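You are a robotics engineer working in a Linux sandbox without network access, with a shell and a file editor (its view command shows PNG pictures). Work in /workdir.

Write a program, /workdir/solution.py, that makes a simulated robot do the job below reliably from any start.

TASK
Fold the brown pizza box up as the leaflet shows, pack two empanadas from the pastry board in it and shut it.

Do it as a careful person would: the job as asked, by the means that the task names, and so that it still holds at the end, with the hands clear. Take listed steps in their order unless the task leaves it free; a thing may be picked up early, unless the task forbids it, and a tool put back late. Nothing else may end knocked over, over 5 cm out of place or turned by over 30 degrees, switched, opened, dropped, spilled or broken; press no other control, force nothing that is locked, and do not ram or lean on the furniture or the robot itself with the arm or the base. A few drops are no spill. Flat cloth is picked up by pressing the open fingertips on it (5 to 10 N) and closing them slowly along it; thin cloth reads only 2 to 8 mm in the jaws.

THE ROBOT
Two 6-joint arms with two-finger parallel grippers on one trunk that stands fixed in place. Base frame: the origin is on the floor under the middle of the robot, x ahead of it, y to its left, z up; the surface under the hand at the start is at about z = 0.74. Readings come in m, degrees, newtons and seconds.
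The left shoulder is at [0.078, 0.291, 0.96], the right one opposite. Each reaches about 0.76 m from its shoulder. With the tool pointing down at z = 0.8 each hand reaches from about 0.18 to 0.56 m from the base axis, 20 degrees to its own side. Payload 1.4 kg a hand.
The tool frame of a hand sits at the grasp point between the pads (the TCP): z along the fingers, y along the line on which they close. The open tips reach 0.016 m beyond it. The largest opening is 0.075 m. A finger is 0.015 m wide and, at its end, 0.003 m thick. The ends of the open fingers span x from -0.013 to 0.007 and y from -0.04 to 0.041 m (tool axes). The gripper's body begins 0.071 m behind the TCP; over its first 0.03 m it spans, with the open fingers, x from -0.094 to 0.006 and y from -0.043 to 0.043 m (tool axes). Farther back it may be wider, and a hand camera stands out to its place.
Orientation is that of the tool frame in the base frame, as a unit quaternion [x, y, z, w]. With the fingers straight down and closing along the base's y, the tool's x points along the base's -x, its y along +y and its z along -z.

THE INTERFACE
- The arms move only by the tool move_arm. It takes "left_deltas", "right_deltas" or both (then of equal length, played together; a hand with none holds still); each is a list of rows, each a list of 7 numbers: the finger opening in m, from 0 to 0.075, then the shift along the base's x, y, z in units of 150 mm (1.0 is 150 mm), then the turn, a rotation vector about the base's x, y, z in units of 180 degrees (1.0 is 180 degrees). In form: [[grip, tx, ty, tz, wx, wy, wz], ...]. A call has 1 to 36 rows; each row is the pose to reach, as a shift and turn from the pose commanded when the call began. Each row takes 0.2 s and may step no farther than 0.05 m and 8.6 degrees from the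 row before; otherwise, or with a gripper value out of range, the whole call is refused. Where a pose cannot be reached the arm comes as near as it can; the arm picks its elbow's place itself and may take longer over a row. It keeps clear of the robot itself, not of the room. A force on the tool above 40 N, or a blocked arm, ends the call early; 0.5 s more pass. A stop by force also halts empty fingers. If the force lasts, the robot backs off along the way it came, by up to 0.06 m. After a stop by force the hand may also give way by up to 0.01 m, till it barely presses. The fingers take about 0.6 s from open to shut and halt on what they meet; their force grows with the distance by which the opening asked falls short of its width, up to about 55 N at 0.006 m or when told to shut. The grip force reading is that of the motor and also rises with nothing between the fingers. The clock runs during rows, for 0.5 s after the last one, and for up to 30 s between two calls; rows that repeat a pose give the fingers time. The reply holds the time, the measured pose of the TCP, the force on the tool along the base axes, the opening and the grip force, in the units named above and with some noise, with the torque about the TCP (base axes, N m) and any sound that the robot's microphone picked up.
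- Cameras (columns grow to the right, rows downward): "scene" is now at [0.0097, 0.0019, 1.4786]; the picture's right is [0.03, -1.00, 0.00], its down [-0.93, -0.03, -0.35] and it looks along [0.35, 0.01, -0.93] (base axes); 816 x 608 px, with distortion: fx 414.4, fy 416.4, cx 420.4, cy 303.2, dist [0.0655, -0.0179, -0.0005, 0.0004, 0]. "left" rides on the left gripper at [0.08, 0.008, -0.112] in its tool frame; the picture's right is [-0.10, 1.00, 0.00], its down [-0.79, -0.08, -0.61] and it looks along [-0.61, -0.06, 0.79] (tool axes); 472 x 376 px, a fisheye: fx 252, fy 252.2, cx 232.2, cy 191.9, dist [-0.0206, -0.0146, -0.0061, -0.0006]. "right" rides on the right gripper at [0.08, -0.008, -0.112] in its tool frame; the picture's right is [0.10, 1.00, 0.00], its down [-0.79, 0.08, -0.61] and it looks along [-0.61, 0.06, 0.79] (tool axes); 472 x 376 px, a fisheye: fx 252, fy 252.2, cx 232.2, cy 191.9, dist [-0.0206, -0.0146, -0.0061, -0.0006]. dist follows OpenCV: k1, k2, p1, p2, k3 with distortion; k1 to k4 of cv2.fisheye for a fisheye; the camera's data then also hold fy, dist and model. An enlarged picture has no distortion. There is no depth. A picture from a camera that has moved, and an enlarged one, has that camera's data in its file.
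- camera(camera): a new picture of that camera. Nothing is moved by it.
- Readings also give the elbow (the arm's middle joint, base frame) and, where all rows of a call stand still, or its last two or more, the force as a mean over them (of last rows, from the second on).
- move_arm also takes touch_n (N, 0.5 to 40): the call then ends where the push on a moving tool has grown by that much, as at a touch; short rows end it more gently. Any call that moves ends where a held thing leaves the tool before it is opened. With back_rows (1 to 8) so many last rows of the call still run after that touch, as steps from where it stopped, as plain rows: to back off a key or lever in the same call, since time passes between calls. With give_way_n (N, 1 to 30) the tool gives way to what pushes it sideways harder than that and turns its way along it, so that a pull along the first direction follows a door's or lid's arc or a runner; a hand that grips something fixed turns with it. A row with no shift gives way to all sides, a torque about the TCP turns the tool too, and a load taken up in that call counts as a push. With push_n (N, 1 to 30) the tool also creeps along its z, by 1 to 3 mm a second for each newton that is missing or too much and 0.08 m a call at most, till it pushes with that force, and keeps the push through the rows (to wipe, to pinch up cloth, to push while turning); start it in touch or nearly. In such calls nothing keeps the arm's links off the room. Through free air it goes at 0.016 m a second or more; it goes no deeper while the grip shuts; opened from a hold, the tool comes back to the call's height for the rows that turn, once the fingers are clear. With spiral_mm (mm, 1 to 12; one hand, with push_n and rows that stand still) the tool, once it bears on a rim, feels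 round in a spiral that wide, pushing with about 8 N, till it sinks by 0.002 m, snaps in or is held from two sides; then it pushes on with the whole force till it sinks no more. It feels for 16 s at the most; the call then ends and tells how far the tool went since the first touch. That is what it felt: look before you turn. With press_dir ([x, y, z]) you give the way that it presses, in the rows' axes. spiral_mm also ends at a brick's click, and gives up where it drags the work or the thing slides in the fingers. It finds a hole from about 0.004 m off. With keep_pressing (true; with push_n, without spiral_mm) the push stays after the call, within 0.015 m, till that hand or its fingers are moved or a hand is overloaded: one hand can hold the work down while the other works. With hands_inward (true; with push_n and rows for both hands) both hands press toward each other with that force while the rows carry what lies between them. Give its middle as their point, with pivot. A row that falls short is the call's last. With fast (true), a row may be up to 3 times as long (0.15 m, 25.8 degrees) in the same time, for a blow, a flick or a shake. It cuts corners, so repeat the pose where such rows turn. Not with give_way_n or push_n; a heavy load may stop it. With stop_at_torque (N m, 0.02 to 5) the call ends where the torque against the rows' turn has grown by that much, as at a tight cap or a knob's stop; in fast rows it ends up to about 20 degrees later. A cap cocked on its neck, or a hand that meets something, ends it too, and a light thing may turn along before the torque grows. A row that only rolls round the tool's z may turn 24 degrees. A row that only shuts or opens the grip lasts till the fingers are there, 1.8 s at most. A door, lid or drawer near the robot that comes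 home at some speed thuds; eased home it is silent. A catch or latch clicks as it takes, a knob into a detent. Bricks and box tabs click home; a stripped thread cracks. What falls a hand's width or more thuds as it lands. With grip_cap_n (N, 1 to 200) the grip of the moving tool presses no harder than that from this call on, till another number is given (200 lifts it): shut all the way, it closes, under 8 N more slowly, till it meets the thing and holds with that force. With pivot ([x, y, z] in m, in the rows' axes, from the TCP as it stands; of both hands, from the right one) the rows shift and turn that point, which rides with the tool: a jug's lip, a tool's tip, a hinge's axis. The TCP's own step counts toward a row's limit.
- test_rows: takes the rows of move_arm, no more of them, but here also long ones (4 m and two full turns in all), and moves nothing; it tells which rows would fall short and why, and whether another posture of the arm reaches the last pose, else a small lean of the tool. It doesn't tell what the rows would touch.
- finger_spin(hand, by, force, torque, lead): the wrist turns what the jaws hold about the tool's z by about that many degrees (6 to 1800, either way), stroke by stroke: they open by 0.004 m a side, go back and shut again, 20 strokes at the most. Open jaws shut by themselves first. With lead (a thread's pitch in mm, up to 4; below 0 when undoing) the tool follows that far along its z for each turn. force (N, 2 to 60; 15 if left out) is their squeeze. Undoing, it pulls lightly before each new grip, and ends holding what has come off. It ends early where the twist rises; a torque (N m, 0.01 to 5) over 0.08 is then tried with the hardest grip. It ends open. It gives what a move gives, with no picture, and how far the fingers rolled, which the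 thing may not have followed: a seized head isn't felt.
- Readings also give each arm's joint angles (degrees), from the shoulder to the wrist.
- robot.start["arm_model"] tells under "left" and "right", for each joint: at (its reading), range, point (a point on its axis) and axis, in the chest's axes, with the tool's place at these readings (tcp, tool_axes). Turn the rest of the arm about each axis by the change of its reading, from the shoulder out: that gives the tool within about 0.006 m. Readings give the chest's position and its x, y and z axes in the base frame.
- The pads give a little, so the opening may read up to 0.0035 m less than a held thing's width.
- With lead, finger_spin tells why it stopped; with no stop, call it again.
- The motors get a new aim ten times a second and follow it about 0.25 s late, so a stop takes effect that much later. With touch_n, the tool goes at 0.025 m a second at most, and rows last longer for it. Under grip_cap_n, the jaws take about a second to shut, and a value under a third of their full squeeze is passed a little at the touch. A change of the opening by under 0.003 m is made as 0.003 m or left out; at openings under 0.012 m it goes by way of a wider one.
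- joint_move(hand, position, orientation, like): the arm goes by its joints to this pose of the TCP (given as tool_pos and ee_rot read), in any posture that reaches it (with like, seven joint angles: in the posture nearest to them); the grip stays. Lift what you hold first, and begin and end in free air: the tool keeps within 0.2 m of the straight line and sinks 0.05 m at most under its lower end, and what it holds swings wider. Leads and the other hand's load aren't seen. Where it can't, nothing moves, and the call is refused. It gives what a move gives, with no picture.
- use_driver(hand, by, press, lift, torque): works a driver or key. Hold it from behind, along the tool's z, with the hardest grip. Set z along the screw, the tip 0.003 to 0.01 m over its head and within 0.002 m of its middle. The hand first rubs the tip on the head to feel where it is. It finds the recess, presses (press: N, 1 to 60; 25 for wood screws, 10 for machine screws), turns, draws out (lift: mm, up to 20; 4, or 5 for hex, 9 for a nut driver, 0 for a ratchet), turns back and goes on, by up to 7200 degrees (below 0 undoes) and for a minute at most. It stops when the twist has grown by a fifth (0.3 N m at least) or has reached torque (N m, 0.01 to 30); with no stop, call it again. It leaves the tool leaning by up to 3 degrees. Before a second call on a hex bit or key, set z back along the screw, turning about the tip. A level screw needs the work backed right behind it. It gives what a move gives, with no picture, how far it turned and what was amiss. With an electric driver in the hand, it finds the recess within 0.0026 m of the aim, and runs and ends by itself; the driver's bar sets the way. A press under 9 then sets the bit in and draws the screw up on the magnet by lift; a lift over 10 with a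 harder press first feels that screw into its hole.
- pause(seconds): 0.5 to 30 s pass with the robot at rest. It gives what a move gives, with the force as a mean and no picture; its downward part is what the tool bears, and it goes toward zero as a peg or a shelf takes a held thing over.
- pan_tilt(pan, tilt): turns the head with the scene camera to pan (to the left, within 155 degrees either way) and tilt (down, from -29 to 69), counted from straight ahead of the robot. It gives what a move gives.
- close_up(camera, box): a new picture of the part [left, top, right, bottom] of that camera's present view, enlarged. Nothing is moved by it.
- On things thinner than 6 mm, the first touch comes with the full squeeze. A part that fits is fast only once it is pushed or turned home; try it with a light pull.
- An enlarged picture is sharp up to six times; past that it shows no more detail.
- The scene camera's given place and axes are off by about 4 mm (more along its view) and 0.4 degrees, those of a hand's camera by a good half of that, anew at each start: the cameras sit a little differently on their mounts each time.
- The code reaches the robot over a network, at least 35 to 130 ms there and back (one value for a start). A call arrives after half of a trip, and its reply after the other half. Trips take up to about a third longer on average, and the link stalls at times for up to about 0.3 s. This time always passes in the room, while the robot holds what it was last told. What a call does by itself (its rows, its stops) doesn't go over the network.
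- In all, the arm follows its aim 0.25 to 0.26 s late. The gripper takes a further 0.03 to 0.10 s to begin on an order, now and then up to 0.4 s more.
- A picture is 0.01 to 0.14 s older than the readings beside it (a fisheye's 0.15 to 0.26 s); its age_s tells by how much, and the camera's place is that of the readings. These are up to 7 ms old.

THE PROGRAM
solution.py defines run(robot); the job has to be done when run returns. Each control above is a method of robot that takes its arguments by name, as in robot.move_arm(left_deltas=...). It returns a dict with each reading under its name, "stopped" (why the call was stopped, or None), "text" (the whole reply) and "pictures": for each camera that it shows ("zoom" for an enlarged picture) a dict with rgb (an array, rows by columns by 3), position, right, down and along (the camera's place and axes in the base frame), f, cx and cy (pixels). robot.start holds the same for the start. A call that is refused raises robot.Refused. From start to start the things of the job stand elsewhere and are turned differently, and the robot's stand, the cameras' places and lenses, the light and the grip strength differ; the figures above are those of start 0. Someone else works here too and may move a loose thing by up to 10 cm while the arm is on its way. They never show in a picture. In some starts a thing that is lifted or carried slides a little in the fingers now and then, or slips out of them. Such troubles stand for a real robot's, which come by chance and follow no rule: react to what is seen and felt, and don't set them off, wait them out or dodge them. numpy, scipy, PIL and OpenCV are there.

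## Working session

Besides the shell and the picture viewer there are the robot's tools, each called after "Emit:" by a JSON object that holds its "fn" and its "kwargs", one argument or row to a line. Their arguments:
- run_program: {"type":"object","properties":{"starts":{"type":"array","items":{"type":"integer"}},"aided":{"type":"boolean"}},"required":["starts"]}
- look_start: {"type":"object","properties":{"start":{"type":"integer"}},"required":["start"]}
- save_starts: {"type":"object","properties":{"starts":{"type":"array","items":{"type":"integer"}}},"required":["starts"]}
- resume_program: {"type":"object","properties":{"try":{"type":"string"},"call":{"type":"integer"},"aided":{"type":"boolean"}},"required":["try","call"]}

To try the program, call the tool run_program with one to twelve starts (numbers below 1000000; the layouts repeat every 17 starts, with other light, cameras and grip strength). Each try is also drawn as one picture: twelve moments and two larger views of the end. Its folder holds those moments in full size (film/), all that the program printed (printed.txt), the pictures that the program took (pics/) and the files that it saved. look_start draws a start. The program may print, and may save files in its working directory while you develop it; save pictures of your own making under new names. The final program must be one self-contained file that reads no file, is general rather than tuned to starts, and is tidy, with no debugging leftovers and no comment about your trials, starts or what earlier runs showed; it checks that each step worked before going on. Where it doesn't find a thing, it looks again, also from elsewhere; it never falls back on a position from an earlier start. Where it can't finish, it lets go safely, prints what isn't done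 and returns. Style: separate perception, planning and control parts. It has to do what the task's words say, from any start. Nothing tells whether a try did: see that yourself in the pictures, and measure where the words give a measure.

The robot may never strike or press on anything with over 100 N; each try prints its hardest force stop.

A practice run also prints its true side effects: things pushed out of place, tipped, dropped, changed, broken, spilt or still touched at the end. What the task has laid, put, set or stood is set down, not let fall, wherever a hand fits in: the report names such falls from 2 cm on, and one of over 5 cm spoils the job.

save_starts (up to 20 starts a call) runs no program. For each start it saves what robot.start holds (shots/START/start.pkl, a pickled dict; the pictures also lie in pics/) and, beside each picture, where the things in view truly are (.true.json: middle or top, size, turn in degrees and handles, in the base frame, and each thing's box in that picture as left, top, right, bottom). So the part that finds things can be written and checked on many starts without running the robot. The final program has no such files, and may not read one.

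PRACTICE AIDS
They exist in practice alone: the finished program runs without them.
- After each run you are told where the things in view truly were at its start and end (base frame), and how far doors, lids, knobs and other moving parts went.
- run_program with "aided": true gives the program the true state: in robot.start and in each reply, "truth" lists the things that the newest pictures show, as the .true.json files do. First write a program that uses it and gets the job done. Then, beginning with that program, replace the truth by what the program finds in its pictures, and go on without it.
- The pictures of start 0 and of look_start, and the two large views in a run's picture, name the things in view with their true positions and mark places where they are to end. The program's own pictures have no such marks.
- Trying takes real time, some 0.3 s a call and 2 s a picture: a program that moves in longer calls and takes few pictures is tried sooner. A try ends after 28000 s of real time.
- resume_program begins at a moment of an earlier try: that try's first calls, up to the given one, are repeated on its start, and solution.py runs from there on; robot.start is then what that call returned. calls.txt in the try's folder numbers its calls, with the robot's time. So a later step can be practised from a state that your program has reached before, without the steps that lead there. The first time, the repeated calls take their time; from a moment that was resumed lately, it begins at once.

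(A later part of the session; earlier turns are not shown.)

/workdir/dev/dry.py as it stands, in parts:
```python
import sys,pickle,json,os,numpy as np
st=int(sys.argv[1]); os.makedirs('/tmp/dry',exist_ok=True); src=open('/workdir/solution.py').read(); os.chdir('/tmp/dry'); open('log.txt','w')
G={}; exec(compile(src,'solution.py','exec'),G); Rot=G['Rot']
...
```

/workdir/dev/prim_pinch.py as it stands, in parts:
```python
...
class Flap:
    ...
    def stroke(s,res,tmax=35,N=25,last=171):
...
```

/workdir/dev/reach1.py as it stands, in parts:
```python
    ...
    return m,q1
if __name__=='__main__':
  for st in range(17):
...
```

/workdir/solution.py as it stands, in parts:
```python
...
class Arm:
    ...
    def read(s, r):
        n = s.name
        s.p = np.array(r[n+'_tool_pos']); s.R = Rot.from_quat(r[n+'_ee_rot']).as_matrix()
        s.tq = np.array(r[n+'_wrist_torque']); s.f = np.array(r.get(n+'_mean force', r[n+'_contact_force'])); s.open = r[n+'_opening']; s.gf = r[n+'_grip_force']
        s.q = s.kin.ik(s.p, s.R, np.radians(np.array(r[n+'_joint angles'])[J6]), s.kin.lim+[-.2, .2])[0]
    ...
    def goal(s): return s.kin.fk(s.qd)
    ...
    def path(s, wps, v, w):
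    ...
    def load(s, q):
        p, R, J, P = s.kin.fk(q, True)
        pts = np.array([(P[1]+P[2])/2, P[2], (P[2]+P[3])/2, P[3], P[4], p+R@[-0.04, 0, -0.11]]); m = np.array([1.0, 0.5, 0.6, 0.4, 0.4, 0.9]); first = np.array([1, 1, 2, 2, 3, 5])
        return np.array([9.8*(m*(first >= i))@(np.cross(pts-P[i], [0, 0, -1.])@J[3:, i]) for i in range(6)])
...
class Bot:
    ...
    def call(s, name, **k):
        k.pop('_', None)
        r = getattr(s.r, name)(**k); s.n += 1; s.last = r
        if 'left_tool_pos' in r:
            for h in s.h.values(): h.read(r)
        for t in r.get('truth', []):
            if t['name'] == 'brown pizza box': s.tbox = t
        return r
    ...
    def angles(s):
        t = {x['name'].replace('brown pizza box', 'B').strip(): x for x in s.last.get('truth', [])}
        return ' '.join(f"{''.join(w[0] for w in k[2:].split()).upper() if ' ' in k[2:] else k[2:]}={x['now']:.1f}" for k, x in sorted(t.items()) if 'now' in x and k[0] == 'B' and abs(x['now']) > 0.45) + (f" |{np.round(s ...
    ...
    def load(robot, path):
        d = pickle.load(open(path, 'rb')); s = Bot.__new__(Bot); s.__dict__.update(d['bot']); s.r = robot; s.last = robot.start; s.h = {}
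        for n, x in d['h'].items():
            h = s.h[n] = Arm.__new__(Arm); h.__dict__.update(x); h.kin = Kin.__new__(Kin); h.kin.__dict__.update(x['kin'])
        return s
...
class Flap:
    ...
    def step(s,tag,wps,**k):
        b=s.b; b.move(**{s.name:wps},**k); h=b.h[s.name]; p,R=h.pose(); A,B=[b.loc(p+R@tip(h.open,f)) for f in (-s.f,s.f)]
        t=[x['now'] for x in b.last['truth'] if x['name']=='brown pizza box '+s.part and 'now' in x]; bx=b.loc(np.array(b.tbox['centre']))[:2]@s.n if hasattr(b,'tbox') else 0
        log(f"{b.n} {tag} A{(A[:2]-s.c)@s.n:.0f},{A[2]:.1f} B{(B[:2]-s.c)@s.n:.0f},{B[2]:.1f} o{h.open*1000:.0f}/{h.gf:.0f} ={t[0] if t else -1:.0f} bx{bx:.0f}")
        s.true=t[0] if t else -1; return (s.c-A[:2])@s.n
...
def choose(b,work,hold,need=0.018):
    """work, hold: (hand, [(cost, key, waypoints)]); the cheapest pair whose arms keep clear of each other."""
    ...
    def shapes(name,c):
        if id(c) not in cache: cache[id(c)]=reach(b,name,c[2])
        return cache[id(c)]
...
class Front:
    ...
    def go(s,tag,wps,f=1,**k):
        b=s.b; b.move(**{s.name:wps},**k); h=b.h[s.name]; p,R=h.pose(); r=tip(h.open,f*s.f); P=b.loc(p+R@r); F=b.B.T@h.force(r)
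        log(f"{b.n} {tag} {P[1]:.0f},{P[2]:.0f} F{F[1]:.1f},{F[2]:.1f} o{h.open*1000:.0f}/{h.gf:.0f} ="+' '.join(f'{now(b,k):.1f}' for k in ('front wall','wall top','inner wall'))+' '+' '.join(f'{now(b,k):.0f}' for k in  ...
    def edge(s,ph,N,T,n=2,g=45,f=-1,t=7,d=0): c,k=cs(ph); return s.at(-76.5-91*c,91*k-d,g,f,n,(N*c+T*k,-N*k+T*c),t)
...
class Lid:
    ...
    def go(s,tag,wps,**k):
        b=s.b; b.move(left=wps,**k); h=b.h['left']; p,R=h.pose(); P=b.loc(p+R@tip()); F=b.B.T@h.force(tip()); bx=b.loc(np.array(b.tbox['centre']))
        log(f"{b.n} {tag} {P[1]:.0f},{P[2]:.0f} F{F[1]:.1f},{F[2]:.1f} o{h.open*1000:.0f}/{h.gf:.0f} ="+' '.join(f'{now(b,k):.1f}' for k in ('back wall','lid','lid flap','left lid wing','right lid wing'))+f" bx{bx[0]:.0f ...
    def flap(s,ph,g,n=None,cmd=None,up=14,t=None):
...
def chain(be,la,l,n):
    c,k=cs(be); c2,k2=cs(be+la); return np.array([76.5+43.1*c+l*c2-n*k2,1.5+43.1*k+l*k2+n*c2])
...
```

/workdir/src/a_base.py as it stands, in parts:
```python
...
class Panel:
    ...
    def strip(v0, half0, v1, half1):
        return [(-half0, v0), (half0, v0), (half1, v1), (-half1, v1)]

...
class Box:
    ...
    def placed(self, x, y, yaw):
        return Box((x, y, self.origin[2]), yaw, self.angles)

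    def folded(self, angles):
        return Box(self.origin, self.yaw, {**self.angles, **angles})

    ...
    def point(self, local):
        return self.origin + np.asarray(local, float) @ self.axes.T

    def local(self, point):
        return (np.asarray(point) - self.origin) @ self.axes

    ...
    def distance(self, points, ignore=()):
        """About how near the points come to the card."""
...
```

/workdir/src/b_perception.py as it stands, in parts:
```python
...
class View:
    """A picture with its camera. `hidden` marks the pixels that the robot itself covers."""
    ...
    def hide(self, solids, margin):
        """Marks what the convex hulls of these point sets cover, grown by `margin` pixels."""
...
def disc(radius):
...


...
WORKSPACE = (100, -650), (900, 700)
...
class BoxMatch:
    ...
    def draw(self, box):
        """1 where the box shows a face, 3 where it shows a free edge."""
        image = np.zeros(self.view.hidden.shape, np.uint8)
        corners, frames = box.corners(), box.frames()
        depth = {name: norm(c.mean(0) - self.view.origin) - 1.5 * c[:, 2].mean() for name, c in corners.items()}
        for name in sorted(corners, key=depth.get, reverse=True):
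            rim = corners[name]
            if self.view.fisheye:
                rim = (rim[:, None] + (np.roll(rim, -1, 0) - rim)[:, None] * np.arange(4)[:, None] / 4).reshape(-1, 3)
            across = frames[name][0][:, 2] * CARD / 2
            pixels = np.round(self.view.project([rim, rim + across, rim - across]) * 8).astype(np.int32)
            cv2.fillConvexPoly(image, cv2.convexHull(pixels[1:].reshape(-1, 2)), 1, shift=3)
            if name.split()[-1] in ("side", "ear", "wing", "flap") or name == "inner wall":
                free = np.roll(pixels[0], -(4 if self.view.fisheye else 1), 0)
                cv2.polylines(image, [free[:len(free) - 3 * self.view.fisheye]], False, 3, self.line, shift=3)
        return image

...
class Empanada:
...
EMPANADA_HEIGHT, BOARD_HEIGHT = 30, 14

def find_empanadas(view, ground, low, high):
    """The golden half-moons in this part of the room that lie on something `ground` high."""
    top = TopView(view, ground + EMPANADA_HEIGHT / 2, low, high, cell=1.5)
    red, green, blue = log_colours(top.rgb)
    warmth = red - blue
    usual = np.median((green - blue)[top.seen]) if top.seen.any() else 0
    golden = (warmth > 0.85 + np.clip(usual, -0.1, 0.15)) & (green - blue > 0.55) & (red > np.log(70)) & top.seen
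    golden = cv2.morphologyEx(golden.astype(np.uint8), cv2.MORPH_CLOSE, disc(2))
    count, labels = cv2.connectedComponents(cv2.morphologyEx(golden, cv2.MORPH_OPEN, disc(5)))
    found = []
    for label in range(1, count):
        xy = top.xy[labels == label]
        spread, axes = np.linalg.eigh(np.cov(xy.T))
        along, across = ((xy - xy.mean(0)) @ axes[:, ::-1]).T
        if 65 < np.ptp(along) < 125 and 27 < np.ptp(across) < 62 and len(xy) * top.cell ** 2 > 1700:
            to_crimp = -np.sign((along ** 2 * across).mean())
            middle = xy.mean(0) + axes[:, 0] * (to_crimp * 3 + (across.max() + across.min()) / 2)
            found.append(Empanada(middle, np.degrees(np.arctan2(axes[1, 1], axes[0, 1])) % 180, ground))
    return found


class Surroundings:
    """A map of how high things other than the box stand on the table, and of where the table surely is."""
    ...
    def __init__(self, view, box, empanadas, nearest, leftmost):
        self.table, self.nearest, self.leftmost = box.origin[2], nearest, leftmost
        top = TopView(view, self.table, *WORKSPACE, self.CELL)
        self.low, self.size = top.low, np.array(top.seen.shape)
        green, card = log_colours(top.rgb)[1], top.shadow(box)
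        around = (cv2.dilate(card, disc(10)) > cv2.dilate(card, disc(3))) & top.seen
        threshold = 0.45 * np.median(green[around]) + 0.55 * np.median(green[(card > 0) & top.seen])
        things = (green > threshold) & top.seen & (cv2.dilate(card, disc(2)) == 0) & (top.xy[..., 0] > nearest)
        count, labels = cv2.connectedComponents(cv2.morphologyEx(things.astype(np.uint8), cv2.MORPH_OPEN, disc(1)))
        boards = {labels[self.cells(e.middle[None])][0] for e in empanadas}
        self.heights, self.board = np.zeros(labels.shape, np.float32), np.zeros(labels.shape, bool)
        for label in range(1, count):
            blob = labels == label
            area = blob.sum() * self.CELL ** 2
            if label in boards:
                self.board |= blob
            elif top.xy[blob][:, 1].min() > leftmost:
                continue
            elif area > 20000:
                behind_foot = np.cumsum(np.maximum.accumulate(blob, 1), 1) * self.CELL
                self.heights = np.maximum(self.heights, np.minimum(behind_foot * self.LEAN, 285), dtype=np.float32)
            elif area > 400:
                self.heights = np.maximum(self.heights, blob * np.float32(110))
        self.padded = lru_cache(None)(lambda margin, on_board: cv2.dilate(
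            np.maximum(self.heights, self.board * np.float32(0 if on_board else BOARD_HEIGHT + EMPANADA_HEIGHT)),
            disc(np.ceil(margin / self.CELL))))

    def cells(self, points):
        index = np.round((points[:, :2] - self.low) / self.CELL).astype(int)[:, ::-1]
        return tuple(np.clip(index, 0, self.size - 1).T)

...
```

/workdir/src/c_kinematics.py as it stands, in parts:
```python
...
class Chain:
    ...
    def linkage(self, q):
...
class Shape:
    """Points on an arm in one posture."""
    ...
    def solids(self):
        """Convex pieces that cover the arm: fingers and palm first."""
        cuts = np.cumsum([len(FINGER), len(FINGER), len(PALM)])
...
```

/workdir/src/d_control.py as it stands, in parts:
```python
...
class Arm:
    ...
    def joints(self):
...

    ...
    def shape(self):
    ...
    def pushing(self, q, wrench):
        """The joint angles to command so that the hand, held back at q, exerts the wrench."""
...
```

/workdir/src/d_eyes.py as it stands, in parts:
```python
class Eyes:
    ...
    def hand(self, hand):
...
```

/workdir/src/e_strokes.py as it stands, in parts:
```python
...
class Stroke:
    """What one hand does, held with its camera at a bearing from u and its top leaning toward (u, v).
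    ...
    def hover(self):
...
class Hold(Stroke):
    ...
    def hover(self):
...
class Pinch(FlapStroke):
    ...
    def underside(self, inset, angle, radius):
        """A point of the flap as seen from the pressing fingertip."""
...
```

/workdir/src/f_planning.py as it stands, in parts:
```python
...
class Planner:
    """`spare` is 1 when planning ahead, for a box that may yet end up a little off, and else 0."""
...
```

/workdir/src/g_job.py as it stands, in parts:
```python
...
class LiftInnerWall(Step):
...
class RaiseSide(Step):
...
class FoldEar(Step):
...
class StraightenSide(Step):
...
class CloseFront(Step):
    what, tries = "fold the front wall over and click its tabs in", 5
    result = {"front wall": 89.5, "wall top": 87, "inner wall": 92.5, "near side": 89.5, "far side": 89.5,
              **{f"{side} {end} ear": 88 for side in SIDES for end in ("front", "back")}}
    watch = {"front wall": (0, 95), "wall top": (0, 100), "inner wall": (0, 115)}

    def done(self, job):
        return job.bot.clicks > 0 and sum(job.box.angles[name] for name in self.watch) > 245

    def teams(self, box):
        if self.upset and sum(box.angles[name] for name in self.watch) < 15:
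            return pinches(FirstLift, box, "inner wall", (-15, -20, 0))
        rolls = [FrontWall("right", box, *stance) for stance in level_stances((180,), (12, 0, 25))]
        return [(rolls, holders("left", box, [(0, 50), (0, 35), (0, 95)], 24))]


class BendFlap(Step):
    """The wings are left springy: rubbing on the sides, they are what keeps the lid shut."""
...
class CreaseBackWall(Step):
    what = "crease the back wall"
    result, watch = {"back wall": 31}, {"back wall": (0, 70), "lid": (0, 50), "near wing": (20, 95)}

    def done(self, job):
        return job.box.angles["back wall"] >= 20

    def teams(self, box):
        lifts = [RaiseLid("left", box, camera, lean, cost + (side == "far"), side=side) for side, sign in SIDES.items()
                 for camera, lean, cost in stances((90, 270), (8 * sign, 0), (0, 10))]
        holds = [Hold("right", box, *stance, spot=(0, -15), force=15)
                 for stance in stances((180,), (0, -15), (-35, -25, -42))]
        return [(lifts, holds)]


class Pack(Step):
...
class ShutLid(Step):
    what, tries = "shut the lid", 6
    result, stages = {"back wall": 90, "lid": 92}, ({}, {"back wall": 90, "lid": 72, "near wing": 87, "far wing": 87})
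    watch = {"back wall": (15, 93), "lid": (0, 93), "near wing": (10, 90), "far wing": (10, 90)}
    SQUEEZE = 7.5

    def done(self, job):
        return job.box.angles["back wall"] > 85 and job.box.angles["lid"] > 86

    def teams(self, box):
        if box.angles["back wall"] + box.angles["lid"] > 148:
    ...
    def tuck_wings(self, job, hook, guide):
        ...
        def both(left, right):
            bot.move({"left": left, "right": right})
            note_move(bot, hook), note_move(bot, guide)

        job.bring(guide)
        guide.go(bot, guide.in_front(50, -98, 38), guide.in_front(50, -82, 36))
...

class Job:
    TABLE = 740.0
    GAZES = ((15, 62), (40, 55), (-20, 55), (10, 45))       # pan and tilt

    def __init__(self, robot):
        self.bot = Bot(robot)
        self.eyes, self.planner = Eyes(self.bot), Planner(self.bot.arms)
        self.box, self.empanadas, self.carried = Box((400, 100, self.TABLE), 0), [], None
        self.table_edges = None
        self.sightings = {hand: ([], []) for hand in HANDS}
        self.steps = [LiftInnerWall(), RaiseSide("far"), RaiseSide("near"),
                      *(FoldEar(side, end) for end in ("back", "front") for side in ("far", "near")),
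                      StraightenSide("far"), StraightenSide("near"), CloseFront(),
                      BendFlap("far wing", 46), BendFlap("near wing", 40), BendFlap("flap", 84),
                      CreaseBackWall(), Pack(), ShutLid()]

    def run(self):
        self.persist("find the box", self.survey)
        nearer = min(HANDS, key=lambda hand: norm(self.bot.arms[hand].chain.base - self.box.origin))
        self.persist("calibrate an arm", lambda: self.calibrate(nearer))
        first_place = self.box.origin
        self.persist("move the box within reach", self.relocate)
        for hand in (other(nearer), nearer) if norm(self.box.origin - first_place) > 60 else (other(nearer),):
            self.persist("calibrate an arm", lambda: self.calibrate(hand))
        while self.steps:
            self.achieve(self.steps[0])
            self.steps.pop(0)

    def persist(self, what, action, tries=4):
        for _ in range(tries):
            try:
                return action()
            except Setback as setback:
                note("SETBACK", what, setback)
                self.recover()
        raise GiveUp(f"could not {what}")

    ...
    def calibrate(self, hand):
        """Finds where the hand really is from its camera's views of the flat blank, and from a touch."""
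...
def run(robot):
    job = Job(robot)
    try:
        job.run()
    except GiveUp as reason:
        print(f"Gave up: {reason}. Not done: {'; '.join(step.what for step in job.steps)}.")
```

```bash
cd /workdir
cat > dev/hooks.py <<'E'


# ================================ DEV HOOKS ================================
import pickle as _pickle, time as _time, os as _os, traceback as _tb
np.set_printoptions(precision=1, suppress=True, linewidth=200)
DEV = dict(truth=False, stop=None, resume=None, views=True)
DEV.update(DEV_OPTIONS)
_S = dict(n=0, clock=0.0, truth={}, tbox=None, cpu=_time.process_time(), things=[], offset=None)
_NAMES = {"left side": "near side", "right side": "far side", "left front ear": "near front ear", "right front ear": "far front ear",
          "left back ear": "near back ear", "right back ear": "far back ear", "left lid wing": "near wing", "right lid wing": "far wing",
          "lid flap": "flap"}
_SHORT = {"near side": "NS", "far side": "FS", "near front ear": "NFE", "far front ear": "FFE", "near back ear": "NBE", "far back ear": "FBE",
          "near wing": "NW", "far wing": "FW", "flap": "FL", "front wall": "W", "wall top": "WT", "inner wall": "IW", "back wall": "BW", "lid": "L"}


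def note(*a):
    with open("log.txt", "a") as f:
        print(_S["n"], f"{_S['clock']:.0f}s", *a, file=f)


def _take_truth(reply):
    _S["clock"] = reply.get("clock", _S["clock"])
    fresh = {}
    for t in reply.get("truth", []) or []:
        name = t["name"].replace("brown pizza box", "").strip()
        if t["name"] == "brown pizza box":
            _S["tbox"] = np.array([1000 * t["centre"][0], 1000 * t["centre"][1], t["yaw"], t.get("tilt", 0)])
        elif "now" in t and t["name"].startswith("brown pizza box"):
            fresh[_NAMES.get(name, name)] = t["now"]
    if reply.get("truth"):
        _S["truth"].update(fresh)
        _S["fresh"] = fresh
        _S["things"] = [t for t in reply["truth"] if not t["name"].startswith("brown pizza box")]


_call = Bot.call


def _dev_call(self, name, **arguments):
    cpu = _time.process_time() - _S["cpu"]
    if cpu > 4:
        note(f"cpu {cpu:.1f}")
    reply = _call(self, name, **arguments)
    _S["n"] += 1
    _take_truth(reply)
    for line in reply["text"].splitlines():
        if line.startswith("heard") or "short" in line:
            note("TEXT", line[:200])
    _S["cpu"] = _time.process_time()
    return reply


Bot.call = _dev_call


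def _angles(angles):
    return " ".join(f"{_SHORT[k]}={v:.0f}" for k, v in sorted(angles.items()) if k in _SHORT and abs(v) > 0.45)


def _place():
    return "" if _S["tbox"] is None else f"|{_S['tbox'][0]:.0f},{_S['tbox'][1]:.0f},{_S['tbox'][2]:.0f}" + (f" tilt{_S['tbox'][3]}" if _S["tbox"][3] else "")


def note_move(bot, stroke):
    arm = bot.arms[stroke.hand]
    aim, pose = arm.aim, arm.pose
    note("  ", type(stroke).__name__, stroke.hand[0], "tip", stroke.box.local(pose.tcp + pose.axes @ TIP), "goal",
         np.round(stroke.box.local(aim.tcp + aim.axes @ TIP)).astype(int), "F", np.round(aim.wrench[:3] @ stroke.box.axes).astype(int),
         f"o{arm.opening:.0f}", _angles({k: v for k, v in _S.get("fresh", {}).items() if abs(v - _S.get("shown", {}).get(k, 0)) > 0.6}), _place())
    _S["shown"] = {**_S.get("shown", {}), **{k: v for k, v in _S.get("fresh", {}).items() if abs(v - _S.get("shown", {}).get(k, 0)) > 0.6}}


class _Pickler(_pickle.Pickler):
    def persistent_id(self, obj):
        if isinstance(obj, type) and globals().get(obj.__name__) is obj:
            return obj.__name__
        if obj is _S.get("robot"):
            return "ROBOT"


class _Unpickler(_pickle.Unpickler):
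    def persistent_load(self, name):
        return _S["robot"] if name == "ROBOT" else globals()[name]


def _dump(obj, path):
    with open(path, "wb") as f:
        _Pickler(f, 4).dump(obj)


def _load(path):
    with open(path, "rb") as f:
        return _Unpickler(f).load()


class _Stop(BaseException):
    pass


def note_step(job, step):
    note("STEP", step.what, "box", job.box.place, _angles(job.box.angles), "TRUE", _angles(_S["truth"]), _place())
    if DEV["views"]:
        _dump((job, {k: v for k, v in _S.items() if k != "robot"}), f"ck_{_S['n']}.pkl")
    if DEV["stop"] and DEV["stop"] in step.what:
        raise _Stop()


def note_look(job, tag, box, watch):
    fresh = _S.get("fresh", {})
    errors = " ".join(f"{_SHORT[k]}:{box.angles[k]:.0f}/{fresh[k]:.0f}" + "!" * int(abs(box.angles[k] - fresh[k]) > 5) if k in fresh else f"{_SHORT[k]}:{box.angles[k]:.0f}/?"
                      for k in (watch or {}))
    note(tag.upper(), box.place, errors, "" if _S["tbox"] is None else f"err{box.place - _S['tbox'][:3]}")
    if DEV["truth"] and (tag == "look" or watch):
        box.angles.update({k: v for k, v in _S["truth"].items() if k in (watch or {})})
        box._frames = None


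def note_view(eyes, tag, view, box, watch, guess):
    if DEV["views"]:
        v = copy.copy(view)
        v.rgb, v.hidden = None, (np.packbits(view.hidden), view.hidden.shape)
        _os.makedirs("views", exist_ok=True)
        _dump(dict(tag=tag, view=v, box=box, watch=watch, guess=guess, truth=dict(_S["truth"]), fresh=dict(_S.get("fresh", {})), tbox=_S["tbox"],
                   things=_S["things"], n=_S["n"]), f"views/{_S['n']:03d}.pkl")


def dev_empanadas(eyes, view, box):
    found = find_empanadas(view, box.origin[2] + BOARD_HEIGHT, *WORKSPACE)
    true = [Empanada(1000 * np.array(t["centre"][:2]), t["yaw"] % 180, 1000 * t["foot_top_z"][0]) for t in _S["things"] if t["name"] == "empanada"]
    note("empanadas", [(e.middle, round(e.yaw)) for e in found], "TRUE", [(e.middle, round(e.yaw)) for e in true])
    if true and "board" not in _S:
        _S["board"] = True
        if DEV["views"]:
            note_view(eyes, "board", eyes.scene(np.r_[np.mean([e.middle for e in true], 0), 760], 190), box, {}, {})
    return true or found


_run = run


def run(robot):
    _S["robot"] = robot
    _take_truth(robot.start)
    try:
        if DEV["resume"]:
            job, state = _load(DEV["resume"])
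            _S.update(state)
            fresh = Job.__new__(Job)
            if DEV.get("steps", True):
                names = [s.what for s in job.steps]
                job.steps = [s for s in make_steps() if s.what in names]
            for arm in job.bot.arms.values():
                arm.read(robot.start)
            exec(DEV.get("do", ""), globals(), dict(job=job))
            try:
                job.work()
            except GiveUp as reason:
                note("GAVE UP", reason)
                print("gave up", reason)
        else:
            _run(robot)
        note("END", "TRUE", _angles(_S["truth"]), _place())
    except _Stop:
        note("STOPPED")
    except Exception:
        note("CRASH", _tb.format_exc())
        print("CRASH", _tb.format_exc()[-400:])
E
cat > dev/build.py <<'E'
import sys,re,ast
parts='a_base b_perception c_kinematics d_control d_eyes e_strokes f_planning g_job'.split()
src=''.join(open(f'/workdir/src/{p}.py').read() for p in parts)
def dev(options):
    return src+f'\nDEV_OPTIONS = {options!r}\n'+open('/workdir/dev/hooks.py').read()
def final():
    lines=[l for l in src.split('\n') if not re.search(r'\bnote(_\w+)?\(',l)]
    out='\n'.join(lines)
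    out=re.sub(r'except Setback as setback:','except Setback:',out)
    ast.parse(out); assert 'dev_' not in out
    return out
if __name__=='__main__':
    if sys.argv[1:2]==['final']: text=final()
    else:
        o={}
        for a in sys.argv[1:]:
            k,v=a.split('=',1); o[k]={'1':True,'0':False}.get(v,v)
        text=dev(o)
    ast.parse(text); open('/workdir/solution.py','w').write(text); print('built',text.count('\n'),'lines')
E
python3 - <<'E'
import re
p='/workdir/src/b_perception.py'; s=open(p).read()
old=s[s.index("        self.padded = lru_cache(None)"):s.index("    def cells(self, points):")]
new='''        self._padded = {}

    def padded(self, margin, on_board):
        if (margin, on_board) not in self._padded:
            heights = np.maximum(self.heights, self.board * np.float32(0 if on_board else BOARD_HEIGHT + EMPANADA_HEIGHT))
            self._padded[margin, on_board] = cv2.dilate(heights, disc(np.ceil(margin / self.CELL)))
        return self._padded[margin, on_board]

'''
s=s.replace(old,new); open(p,'w').write(s)
p='/workdir/src/g_job.py'; s=open(p).read()
old=s[s.index("        self.steps = [LiftInnerWall()"):s.index("    def run(self):\n        self.persist(\"find the box\"")]
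s=s.replace(old,"        self.steps = make_steps()\n\n")
s=s.replace('''class Job:
''','''def make_steps():
    return [LiftInnerWall(), RaiseSide("far"), RaiseSide("near"),
            *(FoldEar(side, end) for end in ("back", "front") for side in ("far", "near")),
            StraightenSide("far"), StraightenSide("near"), CloseFront(),
            BendFlap("far wing", 46), BendFlap("near wing", 40), BendFlap("flap", 84),
            CreaseBackWall(), Pack(), ShutLid()]


class Job:
''')
s=s.replace('''    def run(self):
        self.persist("find the box", self.survey)''','''    def prepare(self):
        self.persist("find the box", self.survey)''')
s=s.replace('''            self.persist("calibrate an arm", lambda: self.calibrate(hand))
        while self.steps:''','''            self.persist("calibrate an arm", lambda: self.calibrate(hand))

    def work(self):
        while self.steps:''')
s=s.replace("        job.run()\n","        job.prepare()\n        job.work()\n")
s=s.replace("            note_move(bot, hook), note_move(bot, guide)\n","            note_move(bot, hook)\n            note_move(bot, guide)\n")
open(p,'w').write(s)
E
cat > dev/dry2.py <<'E'
"""dry run: python3 dev/dry2.py START... ; perfect arms, predicted box"""
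import sys,os,pickle,json,time,numpy as np
sys.path.insert(0,'/workdir/dev'); import build
def one(st):
    os.makedirs(f'/tmp/dry/{st}',exist_ok=True); os.chdir(f'/tmp/dry/{st}'); open('log.txt','w')
    G={'__name__':'__main__'}; exec(compile(build.dev(dict(views=False)),'solution.py','exec'),G); g=type('g',(),G)
    start=pickle.load(open(f'/workdir/shots/{st}/start.pkl','rb')); T=json.load(open(f'/workdir/shots/{st}/pics/000_scene.true.json'))['things']
    tb=[t for t in T if t['name']=='brown pizza box'][0]
    W=dict(box=g.Box((1000*tb['centre'][0],1000*tb['centre'][1],740),tb['yaw']),stroke=None,t=0,pics=0,gap=(99,0))
    W['emp']=[g.Empanada(1000*np.array(t['centre'][:2]),t['yaw']%180,754) for t in T if t['name']=='empanada']
    class Refused(Exception): pass
    class Fake:
        def __init__(s): s.start=start; s.Refused=Refused
        def __getattr__(s,name):
            def f(**k):
                bot=sys._getframe(1).f_locals['self']; r=dict(text='',stopped=None)
                if name=='move_arm': W['t']+=0.6+0.2*len(k.get('left_deltas') or k['right_deltas'])
                r['clock']=W['t']
                for n,a in bot.arms.items():
                    l=a.motor_chain.linkage(a.goal[0]-a.offsets+a.PLAY*a.sense); r[n+'_tool_pos']=l.tcp/1000; r[n+'_ee_rot']=g.Rotation.from_matrix(l.axes).as_quat()
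                    kind=type(W['stroke']).__name__
                    r[n+'_opening']=(a.goal[1] if a.goal[1]>=0 else {'FirstLift':66,'Pick':44,'Place':44}.get(kind,9))/1000
                    if kind=='Curl' and a.goal[1]==50: r[n+'_opening']=(W['stroke'].inset+W['stroke'].underside(0,W['stroke'].angle+6,W['stroke'].length)[0])/1000
                if type(W['stroke']).__name__=='FrontWall' and bot.arms['right'].goal[1]<0 and bot.arms['right'].goal[2][2]<-15: r['text']='heard: click, click'
                return r
            return f
    play=g.Bot.play
    def play2(self,paths,cap=None):
        N=max(map(len,paths.values()))
        for i in range(0,N,2):
            sh=[g.Shape(a.chain.linkage(x[0]),x[1]) for n,a in self.arms.items() for x in [paths[n][min(i,len(paths[n])-1)] if n in paths else a.goal]]
            gap=sh[0].gap(sh[1]); sg=min(s.shelf_gap for s in sh)
            if gap<8 or sg<-5: G['note']('CLOSE',round(gap),round(min(sg,99)),W['stroke']); break
        return play(self,paths,cap)
    g.Bot.play=play2
    E=g.Eyes
    def scene(self,*a):
        v=g.View(start['pictures']['scene']); arms=[g.Arm(h,start) for h in g.HANDS]
        v.hide([E.SHELF]+[s for a in arms for s in a.shape.solids()],3); return v
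    def cp(b): return g.Box(b.origin,b.yaw,b.angles)
    def pic(x): W['pics']+=1; return x
    E.find_blank=lambda self,table: pic(cp(W['box']))
    E.box_from_above=lambda self,*a,**k: pic(cp(W['box']))
    E.box_from_hand=lambda self,*a,**k: pic(cp(W['box']))
    E.sight_hand=lambda self,h,box: pic([(self.bot.arms[h].joints-self.bot.arms[h].offsets,self.bot.arms[h].pose.tcp+0.01,self.bot.arms[h].pose.axes)])
    box0=W['box']; emp0=list(W['emp'])
    def table(self,box,*a):
        if 'sur' not in W: W['sur']=g.Surroundings(scene(self),box0,emp0,*a)
        return pic((list(W['emp']),W['sur']))
    E.table=table; E.empanada_under=lambda self,h,e,*a: pic(e)
    def after(cls,fn):
        run=cls.run
        def r(self,bot,*a): W['stroke']=self; out=run(self,bot,*a); fn(self); return out
        cls.run=r
    def fold(d): W['box']=W['box'].folded(d)
    after(g.FirstLift,lambda s: fold({s.panel:18 if 'wall' not in s.panel and 'side' not in s.panel else 10}))
    after(g.Curl,lambda s: fold({s.panel:90 if s.panel=='flap' and s.angle>22 else s.angle*1.3+5}))
    after(g.Sweep,lambda s: fold({s.panel:86,**{e:-20 for e in s.touches[1:]}}))
    after(g.EarFold,lambda s: fold({s.ear:87,s.side:76}))
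    after(g.Straighten,lambda s: fold({s.panel:86}))
    after(g.FrontWall,lambda s: fold(g.CloseFront.result))
    after(g.RaiseLid,lambda s: fold({'back wall':31}))
    def moved(s): W['box']=W['box'].placed(*s.way[-1].place)
    after(g.Drag,moved); after(g.Tow,moved)
    after(g.Pick,lambda s: W.update(emp=[e for e in W['emp'] if e is not s.empanada]))
    after(g.Place,lambda s: W['emp'].append(g.Empanada(s.box.point((*s.spot,0))[:2],s.box.yaw+90,743)))
    tw,ph=g.ShutLid.tuck_wings,g.ShutLid.press_home
    g.ShutLid.tuck_wings=lambda self,*a:(W.update(stroke=a[1]),tw(self,*a),fold(self.stages[1]))
    g.ShutLid.press_home=lambda self,*a:(W.update(stroke=a[1]),ph(*a),fold(self.result))
    t0=time.time(); G['run'](Fake()); log=open('log.txt').read().split('\n')
    print('start',st,f"calls {G['_S']['n']} pics {W['pics']} robot {W['t']:.0f}s cpu {time.time()-t0:.0f}s")
    for l in log:
        if any(k in l for k in ('SETBACK','relocation','CLOSE','cpu','route','Error','GAVE')): print('   ',l[:200])
for st in sys.argv[1:]: one(int(st))
E
python3 dev/dry2.py 16; tail -20 /tmp/dry/16/log.txt
```

```text
Gave up: could not shut the lid. Not done: shut the lid.
start 16 calls 291 pics 115 robot 749s cpu 98s
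    12 39s relocation Drag(left, 135, [-0.  0.]) [385. 180.   5.] spare 1 serves 7 of 22
    12 39s cpu 10.0
    40 120s route right -4 32
    40 120s CLOSE 1 99 FirstLift(left, 90, [0. 0.])
    102 283s relocation Drag(left, 135, [-0.  0.]) [355. 180.  -5.] spare 1 serves 1 of 15
    102 283s cpu 4.2
    119 330s relocation Drag(left, 135, [-0.  0.]) [400. 180.   5.] spare 1 serves 8 of 14
    119 330s cpu 5.1
    128 354s CLOSE 153 -13 EarFold(right, 125, [-10.   0.])
    230 595s relocation Drag(left, 135, [-0.  0.]) [400.  90.   5.] spare 1 serves 4 of 6
    230 595s cpu 5.0
    291 749s SETBACK shut the lid no place for the box
    291 749s SETBACK shut the lid no place for the box
    291 749s SETBACK shut the lid no place for the box
    291 749s SETBACK shut the lid no place for the box
    291 749s SETBACK shut the lid no place for the box
    291 749s SETBACK shut the lid no place for the box
291 749s LOOK [400.  90.   5.]  
291 749s SETBACK shut the lid no place for the box
291 749s LOOK [400.  90.   5.] BW:31/? L:0/? NW:42/? FW:59/? 
291 749s STEP shut the lid box [400.  90.   5.] BW=31 FBE=88 FFE=88 FS=90 FW=59 FL=90 W=90 IW=92 NBE=88 NFE=88 NS=90 NW=42 WT=87 TRUE  
291 749s LOOK [400.  90.   5.]  
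291 749s SETBACK shut the lid no place for the box
291 749s LOOK [400.  90.   5.] BW:31/? L:0/? NW:42/? FW:59/? 
291 749s STEP shut the lid box [400.  90.   5.] BW=31 FBE=88 FFE=88 FS=90 FW=59 FL=90 W=90 IW=92 NBE=88 NFE=88 NS=90 NW=42 WT=87 TRUE  
291 749s LOOK [400.  90.   5.]  
291 749s SETBACK shut the lid no place for the box
291 749s LOOK [400.  90.   5.] BW:31/? L:0/? NW:42/? FW:59/? 
291 749s STEP shut the lid box [400.  90.   5.] BW=31 FBE=88 FFE=88 FS=90 FW=59 FL=90 W=90 IW=92 NBE=88 NFE=88 NS=90 NW=42 WT=87 TRUE  
291 749s LOOK [400.  90.   5.]  
291 749s SETBACK shut the lid no place for the box
291 749s LOOK [400.  90.   5.] BW:31/? L:0/? NW:42/? FW:59/? 
291 749s STEP shut the lid box [400.  90.   5.] BW=31 FBE=88 FFE=88 FS=90 FW=59 FL=90 W=90 IW=92 NBE=88 NFE=88 NS=90 NW=42 WT=87 TRUE  
291 749s LOOK [400.  90.   5.]  
291 749s SETBACK shut the lid no place for the box
291 749s LOOK [400.  90.   5.] BW:31/? L:0/? NW:42/? FW:59/? 
291 749s END TRUE  
```

```bash
cd /workdir; cat > dev/env.py <<'E'
import sys,os,pickle,json,time,numpy as np
sys.path.insert(0,'/workdir/dev'); import build
os.makedirs('/tmp/env',exist_ok=True); os.chdir('/tmp/env')
exec(compile(build.dev(dict(views=False)),'solution.py','exec'))
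def start_of(st): return pickle.load(open(f'/workdir/shots/{st}/start.pkl','rb'))
class Free:
    def clear_of(s,*a): return True
    def on_table(s,*a): return True
def all_needs():
    needs,angles=[],{}
    for step in make_steps():
        needs+=[(step.what[:26]+f' {i}',step.teams,{**angles,**stage}) for i,stage in enumerate(step.stages)]
        angles={**angles,**step.result}
    return needs
def why(P,stroke,spare):
    arm,keys=P.arms[stroke.hand],stroke.keys(); out=[]
    aims=[stroke.hover(),*keys] if type(stroke).hover is not Stroke.hover else keys
    for i,aim in enumerate(aims):
        q=arm.chain.joints(aim.tcp,aim.axes); qp=arm.pushing(q,aim.wrench)
        for tag,qq,m in (('q',q,4+2*spare),('qp',qp,2+2*spare)):
            room=np.degrees(np.minimum(qq-arm.chain.limits[:,0],arm.chain.limits[:,1]-qq))
            if room.min()<m: out.append(f'k{i}:{tag}j{room.argmin()}={room.min():.0f}')
        sh=Shape(arm.chain.linkage(q),aim.opening); sp=Shape(arm.chain.linkage(qp),aim.opening)
        if min(sh.shelf_gap,sp.shelf_gap)<8*spare: out.append(f'k{i}:shelf={min(sh.shelf_gap,sp.shelf_gap):.0f}')
        if not P.surroundings.clear_of(sh.hand,8+6*spare,stroke.on_board): out.append(f'k{i}:things')
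        if not P.surroundings.on_table(sh.hand,5*spare): out.append(f'k{i}:offtable')
        b=aim.box or stroke.box
        if b.distance(sh.above_tips,stroke.touches)<0.8:
            out.append(f'k{i}:card '+','.join(f'{n}={b.distance(sh.above_tips,[m for m in PANELS if m!=n]):.1f}' for n in PANELS if n not in stroke.touches and b.distance(sh.above_tips,[m for m in PANELS if m!=n])<0.8))
    return out
def explain(P,teams,spare,n=3):
    for team in teams:
        ok=[]
        for role in team:
            role=sorted(role,key=lambda s:s.cost); good=[s for s in role if P.shapes(s,spare)]; ok.append(good)
            print('    role',type(role[0]).__name__,role[0].hand,len(good),'of',len(role))
            if not good:
                for s in role[:n]: print('       ',s,why(P,s,spare))
        if len(ok)==2 and all(ok):
            res=[]
            for a in ok[0][:8]:
                for b in ok[1][:8]:
                    f,s=P.shapes(a,spare),P.shapes(b,spare)
                    g=[round(min(p.gap(q) for p,q in zip(x,y))) for x,y in itertools.zip_longest(f,s,fillvalue=s[-1])]; res.append((min(g),g,a,b))
            print('       best gap',max(res,key=lambda r:r[0]))
E
cat > dev/t3.py <<'E'
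exec(open('/workdir/dev/env.py').read())
s=start_of(16); P=Planner({h:Arm(h,s) for h in HANDS}); P.surroundings=Free()
print(np.degrees(P.arms['left'].chain.limits).T)
box=Box((*map(float,sys.argv[1:3]),740),float(sys.argv[3])); spare=int(sys.argv[4])
for name,teams,angles in all_needs():
    t0=time.time(); T=teams(box.folded(angles)); c=P.choose(T,spare); print(f'{name:30}',c,f'{time.time()-t0:.2f}')
    if not c: explain(P,T,spare)
E
python3 dev/t3.py 387 152 -6 0
```

```text
[[-173.   -88.    15.   -74.2  -88.  -118. ]
 [ 148.   118.   161.2  101.8   88.   118. ]]
lift the inner wall's edge 0   (FirstLift(left, 180, [-0.  0.]),) 0.02
raise the far side 0           (FirstLift(left, 90, [0. 0.]),) 0.01
raise the far side 1           (Sweep(left, 90, [0. 0.]), Hold(right, 270, [-20. -25.])) 0.24
raise the near side 0          (FirstLift(left, 90, [0. 0.]),) 0.00
raise the near side 1          (Sweep(right, 270, [  0. -15.]), Hold(left, 135, [15. 25.])) 0.36
fold the far back ear in 0     (EarFold(left, 270, [ 0. 12.]), Hold(right, 180, [  0. -10.])) 0.20
fold the near back ear in 0    (EarFold(left, 250, [0. 0.]), Hold(right, 230, [  0. -10.])) 0.04
fold the far front ear in 0    None 0.02
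    role EarFold right 0 of 60
        EarFold(right, 90, [0. 0.]) ['k0:qj5=-12', 'k0:qpj5=-12', 'k1:qj2=-15', 'k1:qpj2=-15', 'k2:qj5=-9', 'k2:qpj5=-9', 'k3:qj5=-18', 'k3:qpj5=-18', 'k4:qj5=-24', 'k4:qpj5=-24', 'k5:qj5=-19', 'k5:qpj5=-19']
        EarFold(right, 90, [6. 0.]) ['k0:qj2=-15', 'k0:qpj2=-15', 'k1:qj2=-15', 'k1:qpj2=-15', 'k2:qj5=-7', 'k2:qpj5=-7', 'k3:qj5=-15', 'k3:qpj5=-15', 'k4:qj5=-23', 'k4:qpj5=-23', 'k5:qj5=-17', 'k5:qpj5=-17']
        EarFold(right, 110, [0. 0.]) ['k0:qj2=-15', 'k0:qpj2=-15', 'k1:qj2=-15', 'k1:qpj2=-15', 'k3:qj5=3', 'k4:qj5=-3', 'k4:qpj5=-3', 'k5:qj5=2']
    role Hold left 24 of 24
fold the near front ear in 0   None 0.04
    role EarFold right 0 of 60
        EarFold(right, 90, [0. 0.]) ['k0:qj5=-35', 'k0:qpj5=-35', 'k1:qj5=-43', 'k1:qpj5=-43', 'k2:qj5=-32', 'k2:qpj5=-33', 'k3:qj5=-25', 'k3:qpj5=-25', 'k4:qj5=-29', 'k4:qpj5=-29', 'k5:qj5=-27', 'k5:qpj5=-27']
        EarFold(right, 90, [6. 0.]) ['k0:qj5=-33', 'k0:qpj5=-33', 'k1:qj5=-40', 'k1:qpj5=-40', 'k2:qj5=-30', 'k2:qpj5=-30', 'k3:qj5=-23', 'k3:qpj5=-23', 'k4:qj5=-26', 'k4:qpj5=-26', 'k5:qj5=-25', 'k5:qpj5=-25']
        EarFold(right, 110, [0. 0.]) ['k0:qj5=-13', 'k0:qpj5=-13', 'k1:qj5=-20', 'k1:qpj5=-20', 'k2:qj5=-10', 'k2:qpj5=-11', 'k3:qj5=-4', 'k3:qpj5=-4', 'k4:qj5=-8', 'k4:qpj5=-7', 'k5:qj5=-6', 'k5:qpj5=-6']
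    role Hold left 24 of 24
straighten the far side 0      (Straighten(left, 125, [ 5. 15.]), Hold(right, 230, [  0. -10.])) 0.04
straighten the near side 0     (Straighten(right, 270, [-14.   0.]), Hold(left, 135, [ 0. 10.])) 0.02
fold the front wall over a 0   (FrontWall(right, 180, [-12.   0.]), Hold(left, 135, [ 0. 10.])) 0.02
bend the lid's far wing up 0   (FirstLift(left, 90, [0. 0.]),) 0.00
bend the lid's far wing up 1   (Curl(left, 90, [0. 0.]),) 0.00
bend the lid's near wing u 0   (FirstLift(left, 90, [0. 0.]),) 0.00
bend the lid's near wing u 1   (Curl(left, 90, [0. 0.]),) 0.00
bend the lid's flap up 0       (FirstLift(left, 180, [-0.  0.]),) 0.00
bend the lid's flap up 1       (Curl(left, 180, [-0.  0.]),) 0.00
crease the back wall 0         (RaiseLid(left, 90, [-8.  0.]), Hold(right, 180, [  0. -35.])) 0.01
pack two empanadas 0           None 0.00
    role Place right 0 of 2
        Place(right, 270, [ -0. -24.]) ['k0:qj2=-15', 'k0:qpj2=-15']
        Place(right, 90, [ 0. 24.]) ['k0:qj5=-33', 'k0:qpj5=-33', 'k1:qj5=-33', 'k1:qpj5=-33', 'k1:card front wall=-1.5,wall top=-1.3,inner wall=-1.3,near front ear=-1.1']
shut the lid 0                 None 0.00
    role Hook left 0 of 3
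        Hook(left, 238, [ 4. 10.]) ['k0:qj3=-10', 'k0:qpj3=-10']
        Hook(left, 238, [ 4. 18.]) ['k0:qj3=-17', 'k0:qpj3=-17', 'k1:qj3=2', 'k1:qpj3=2']
        Hook(left, 238, [ 4. 26.]) ['k0:qj3=-20', 'k0:qpj3=-20', 'k1:qj2=-15', 'k1:qpj2=-15']
    role Guide right 0 of 6
        Guide(right, 270, [-12. -10.]) ['k5:qj2=-15', 'k5:qpj2=-15', 'k6:qj2=-15', 'k6:qpj2=-15', 'k6:card lid=-1.4']
        Guide(right, 270, [ -5. -10.]) ['k5:qj2=-15', 'k5:qpj2=-15', 'k6:qj2=-15', 'k6:qpj2=-15', 'k6:card lid=-1.2']
        Guide(right, 270, [-12. -20.]) ['k6:card lid=0.1', 'k7:card lid=0.1']
shut the lid 1                 (LidPress(left, 180, [ 0. 10.]), Nudge(right, 180, [ -7. -44.])) 0.01
```

```bash
cd /workdir; grep -n "ear" dev/p2.py dev/p3.py dev/e3[2-9].py dev/e4[0-9].py | cut -c1-260 | head -30; grep -h "choose\|CHOOSE\|cam" runs/039_start16/log.txt runs/040_start16/log.txt runs/053_start16/log.txt | head -20; tail -3 runs/070_start16/log.txt
```

```text
dev/p2.py:1:def ear_path(b,su,sv,key,angles,r=45,z=11,scoop=14):
dev/p2.py:8:def ear(b,su,sv,start=-20,last=168):
dev/p2.py:9:    name,other=('right','left') if sv<0 else ('left','right'); part=('right' if su>0 else 'left')+(' front ear' if sv<0 else ' back ear')
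dev/p2.py:10:    W=[(c0,(c,lu,lv),ear_path(b,su,sv,(c,lu,lv),(start,65),z=85,scoop=0)+ear_path(b,su,sv,(c,lu,lv),(start,90,last))) for c0,c,lu,lv in leans((90,115,125,135,150) if sv<0 else (230,250,270),(-10,0,6,14,22),(0,12*sv,-8*sv),180+90*sv)]
dev/p2.py:11:    top=lambda w:ear_path(b,su,sv,w,(start,),z=85,scoop=0)[0]
dev/p2.py:13:    b.move(**{name:[ear_path(b,su,sv,w,(start,))[0][:3]]}); b.settle(name,n=1)
dev/p2.py:15:        b.move(**{name:ear_path(b,su,sv,w,A)}); b.rep(part,name)
dev/p2.py:16:    b.move(**{name:ear_path(b,su,sv,w,(145,120,95,75))+[ear_path(b,su,sv,w,(65,),z=85,scoop=0)[0][:3]]}); log(b.angles())
dev/p2.py:22:    f=mk(*station(b,('left',W),holds(b,'right',[(0,-15),(-20*sg,-15),(0,-40),(-20*sg,-40)],24),24,lambda w:mk(*w).near()[0]))
dev/p2.py:23:    b.move(left=f.near()[1:]); b.settle('left',n=1); f.run(res=res,last=142,hold=0.5)
dev/e32.py:4:    for su in (1,-1): ear(b,su,1)
dev/e32.py:5:    for su in (1,-1): w=ear(b,su,-1); repush(b,su,w)
dev/e32.py:6:    b.save('ears'); front(b)
dev/e33.py:13:    w=ear(b,-1,-1,start=-48); repush(b,-1,w)
dev/e33.py:14:    b.save('ears'); front(b)
dev/e47.py:4:    f.go('near',[f.at(-110,60,0,0,t=45),f.at(-85,55,0,0,t=45)],0); b.settle('right',n=1)
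dev/e49.py:10:            m=re.search(r'row (\d+)',t); k=int(m.group(1)) if m else 99
choose 24 ((10, 90, 0, 0), (-20, -15, 270, -20, -25)) 46
choose 22 ((40, 90, 0, 15), (20, -40, 230, 0, -25)) 106
choose 34 ((270, 0, 0), (0, -95, 180, -20, -25)) 26
choose 18 ((270, 0, 0), (0, -95, 230, 0, -25)) 5
choose 39 ((125, -10, -12), (0, 95, 135, 0, 25)) 57
choose 32 ((125, 22, -12), (0, 95, 135, 0, 10)) 70
choose 19 ((180, -12, 0), (0, 50, 135, -20, 25)) 9
choose 36 ((135, 22, -12), (0, 95, 135, 0, 10)) 74
choose 19 ((180, -12, 0), (0, 50, 135, -20, 25)) 9
428 al0 35,43 F-1.4,-18.7 o0/43 =90.6 92.1 90.3 87.4 87.4 bx0,0,0
429 off 32,117 F-0.2,1.6 o0/42 =90.6 92.1 90.3 87.4 87.4 bx0,0,0
434 sync [386.  88. 740.] 9.0 BW=90.6 FW=89.3 IW=92.5 LBE=90.1 LFE=89.5 lid=92.1 RBE=90.0 WT=86.5 |[0 0 1]9,0
```

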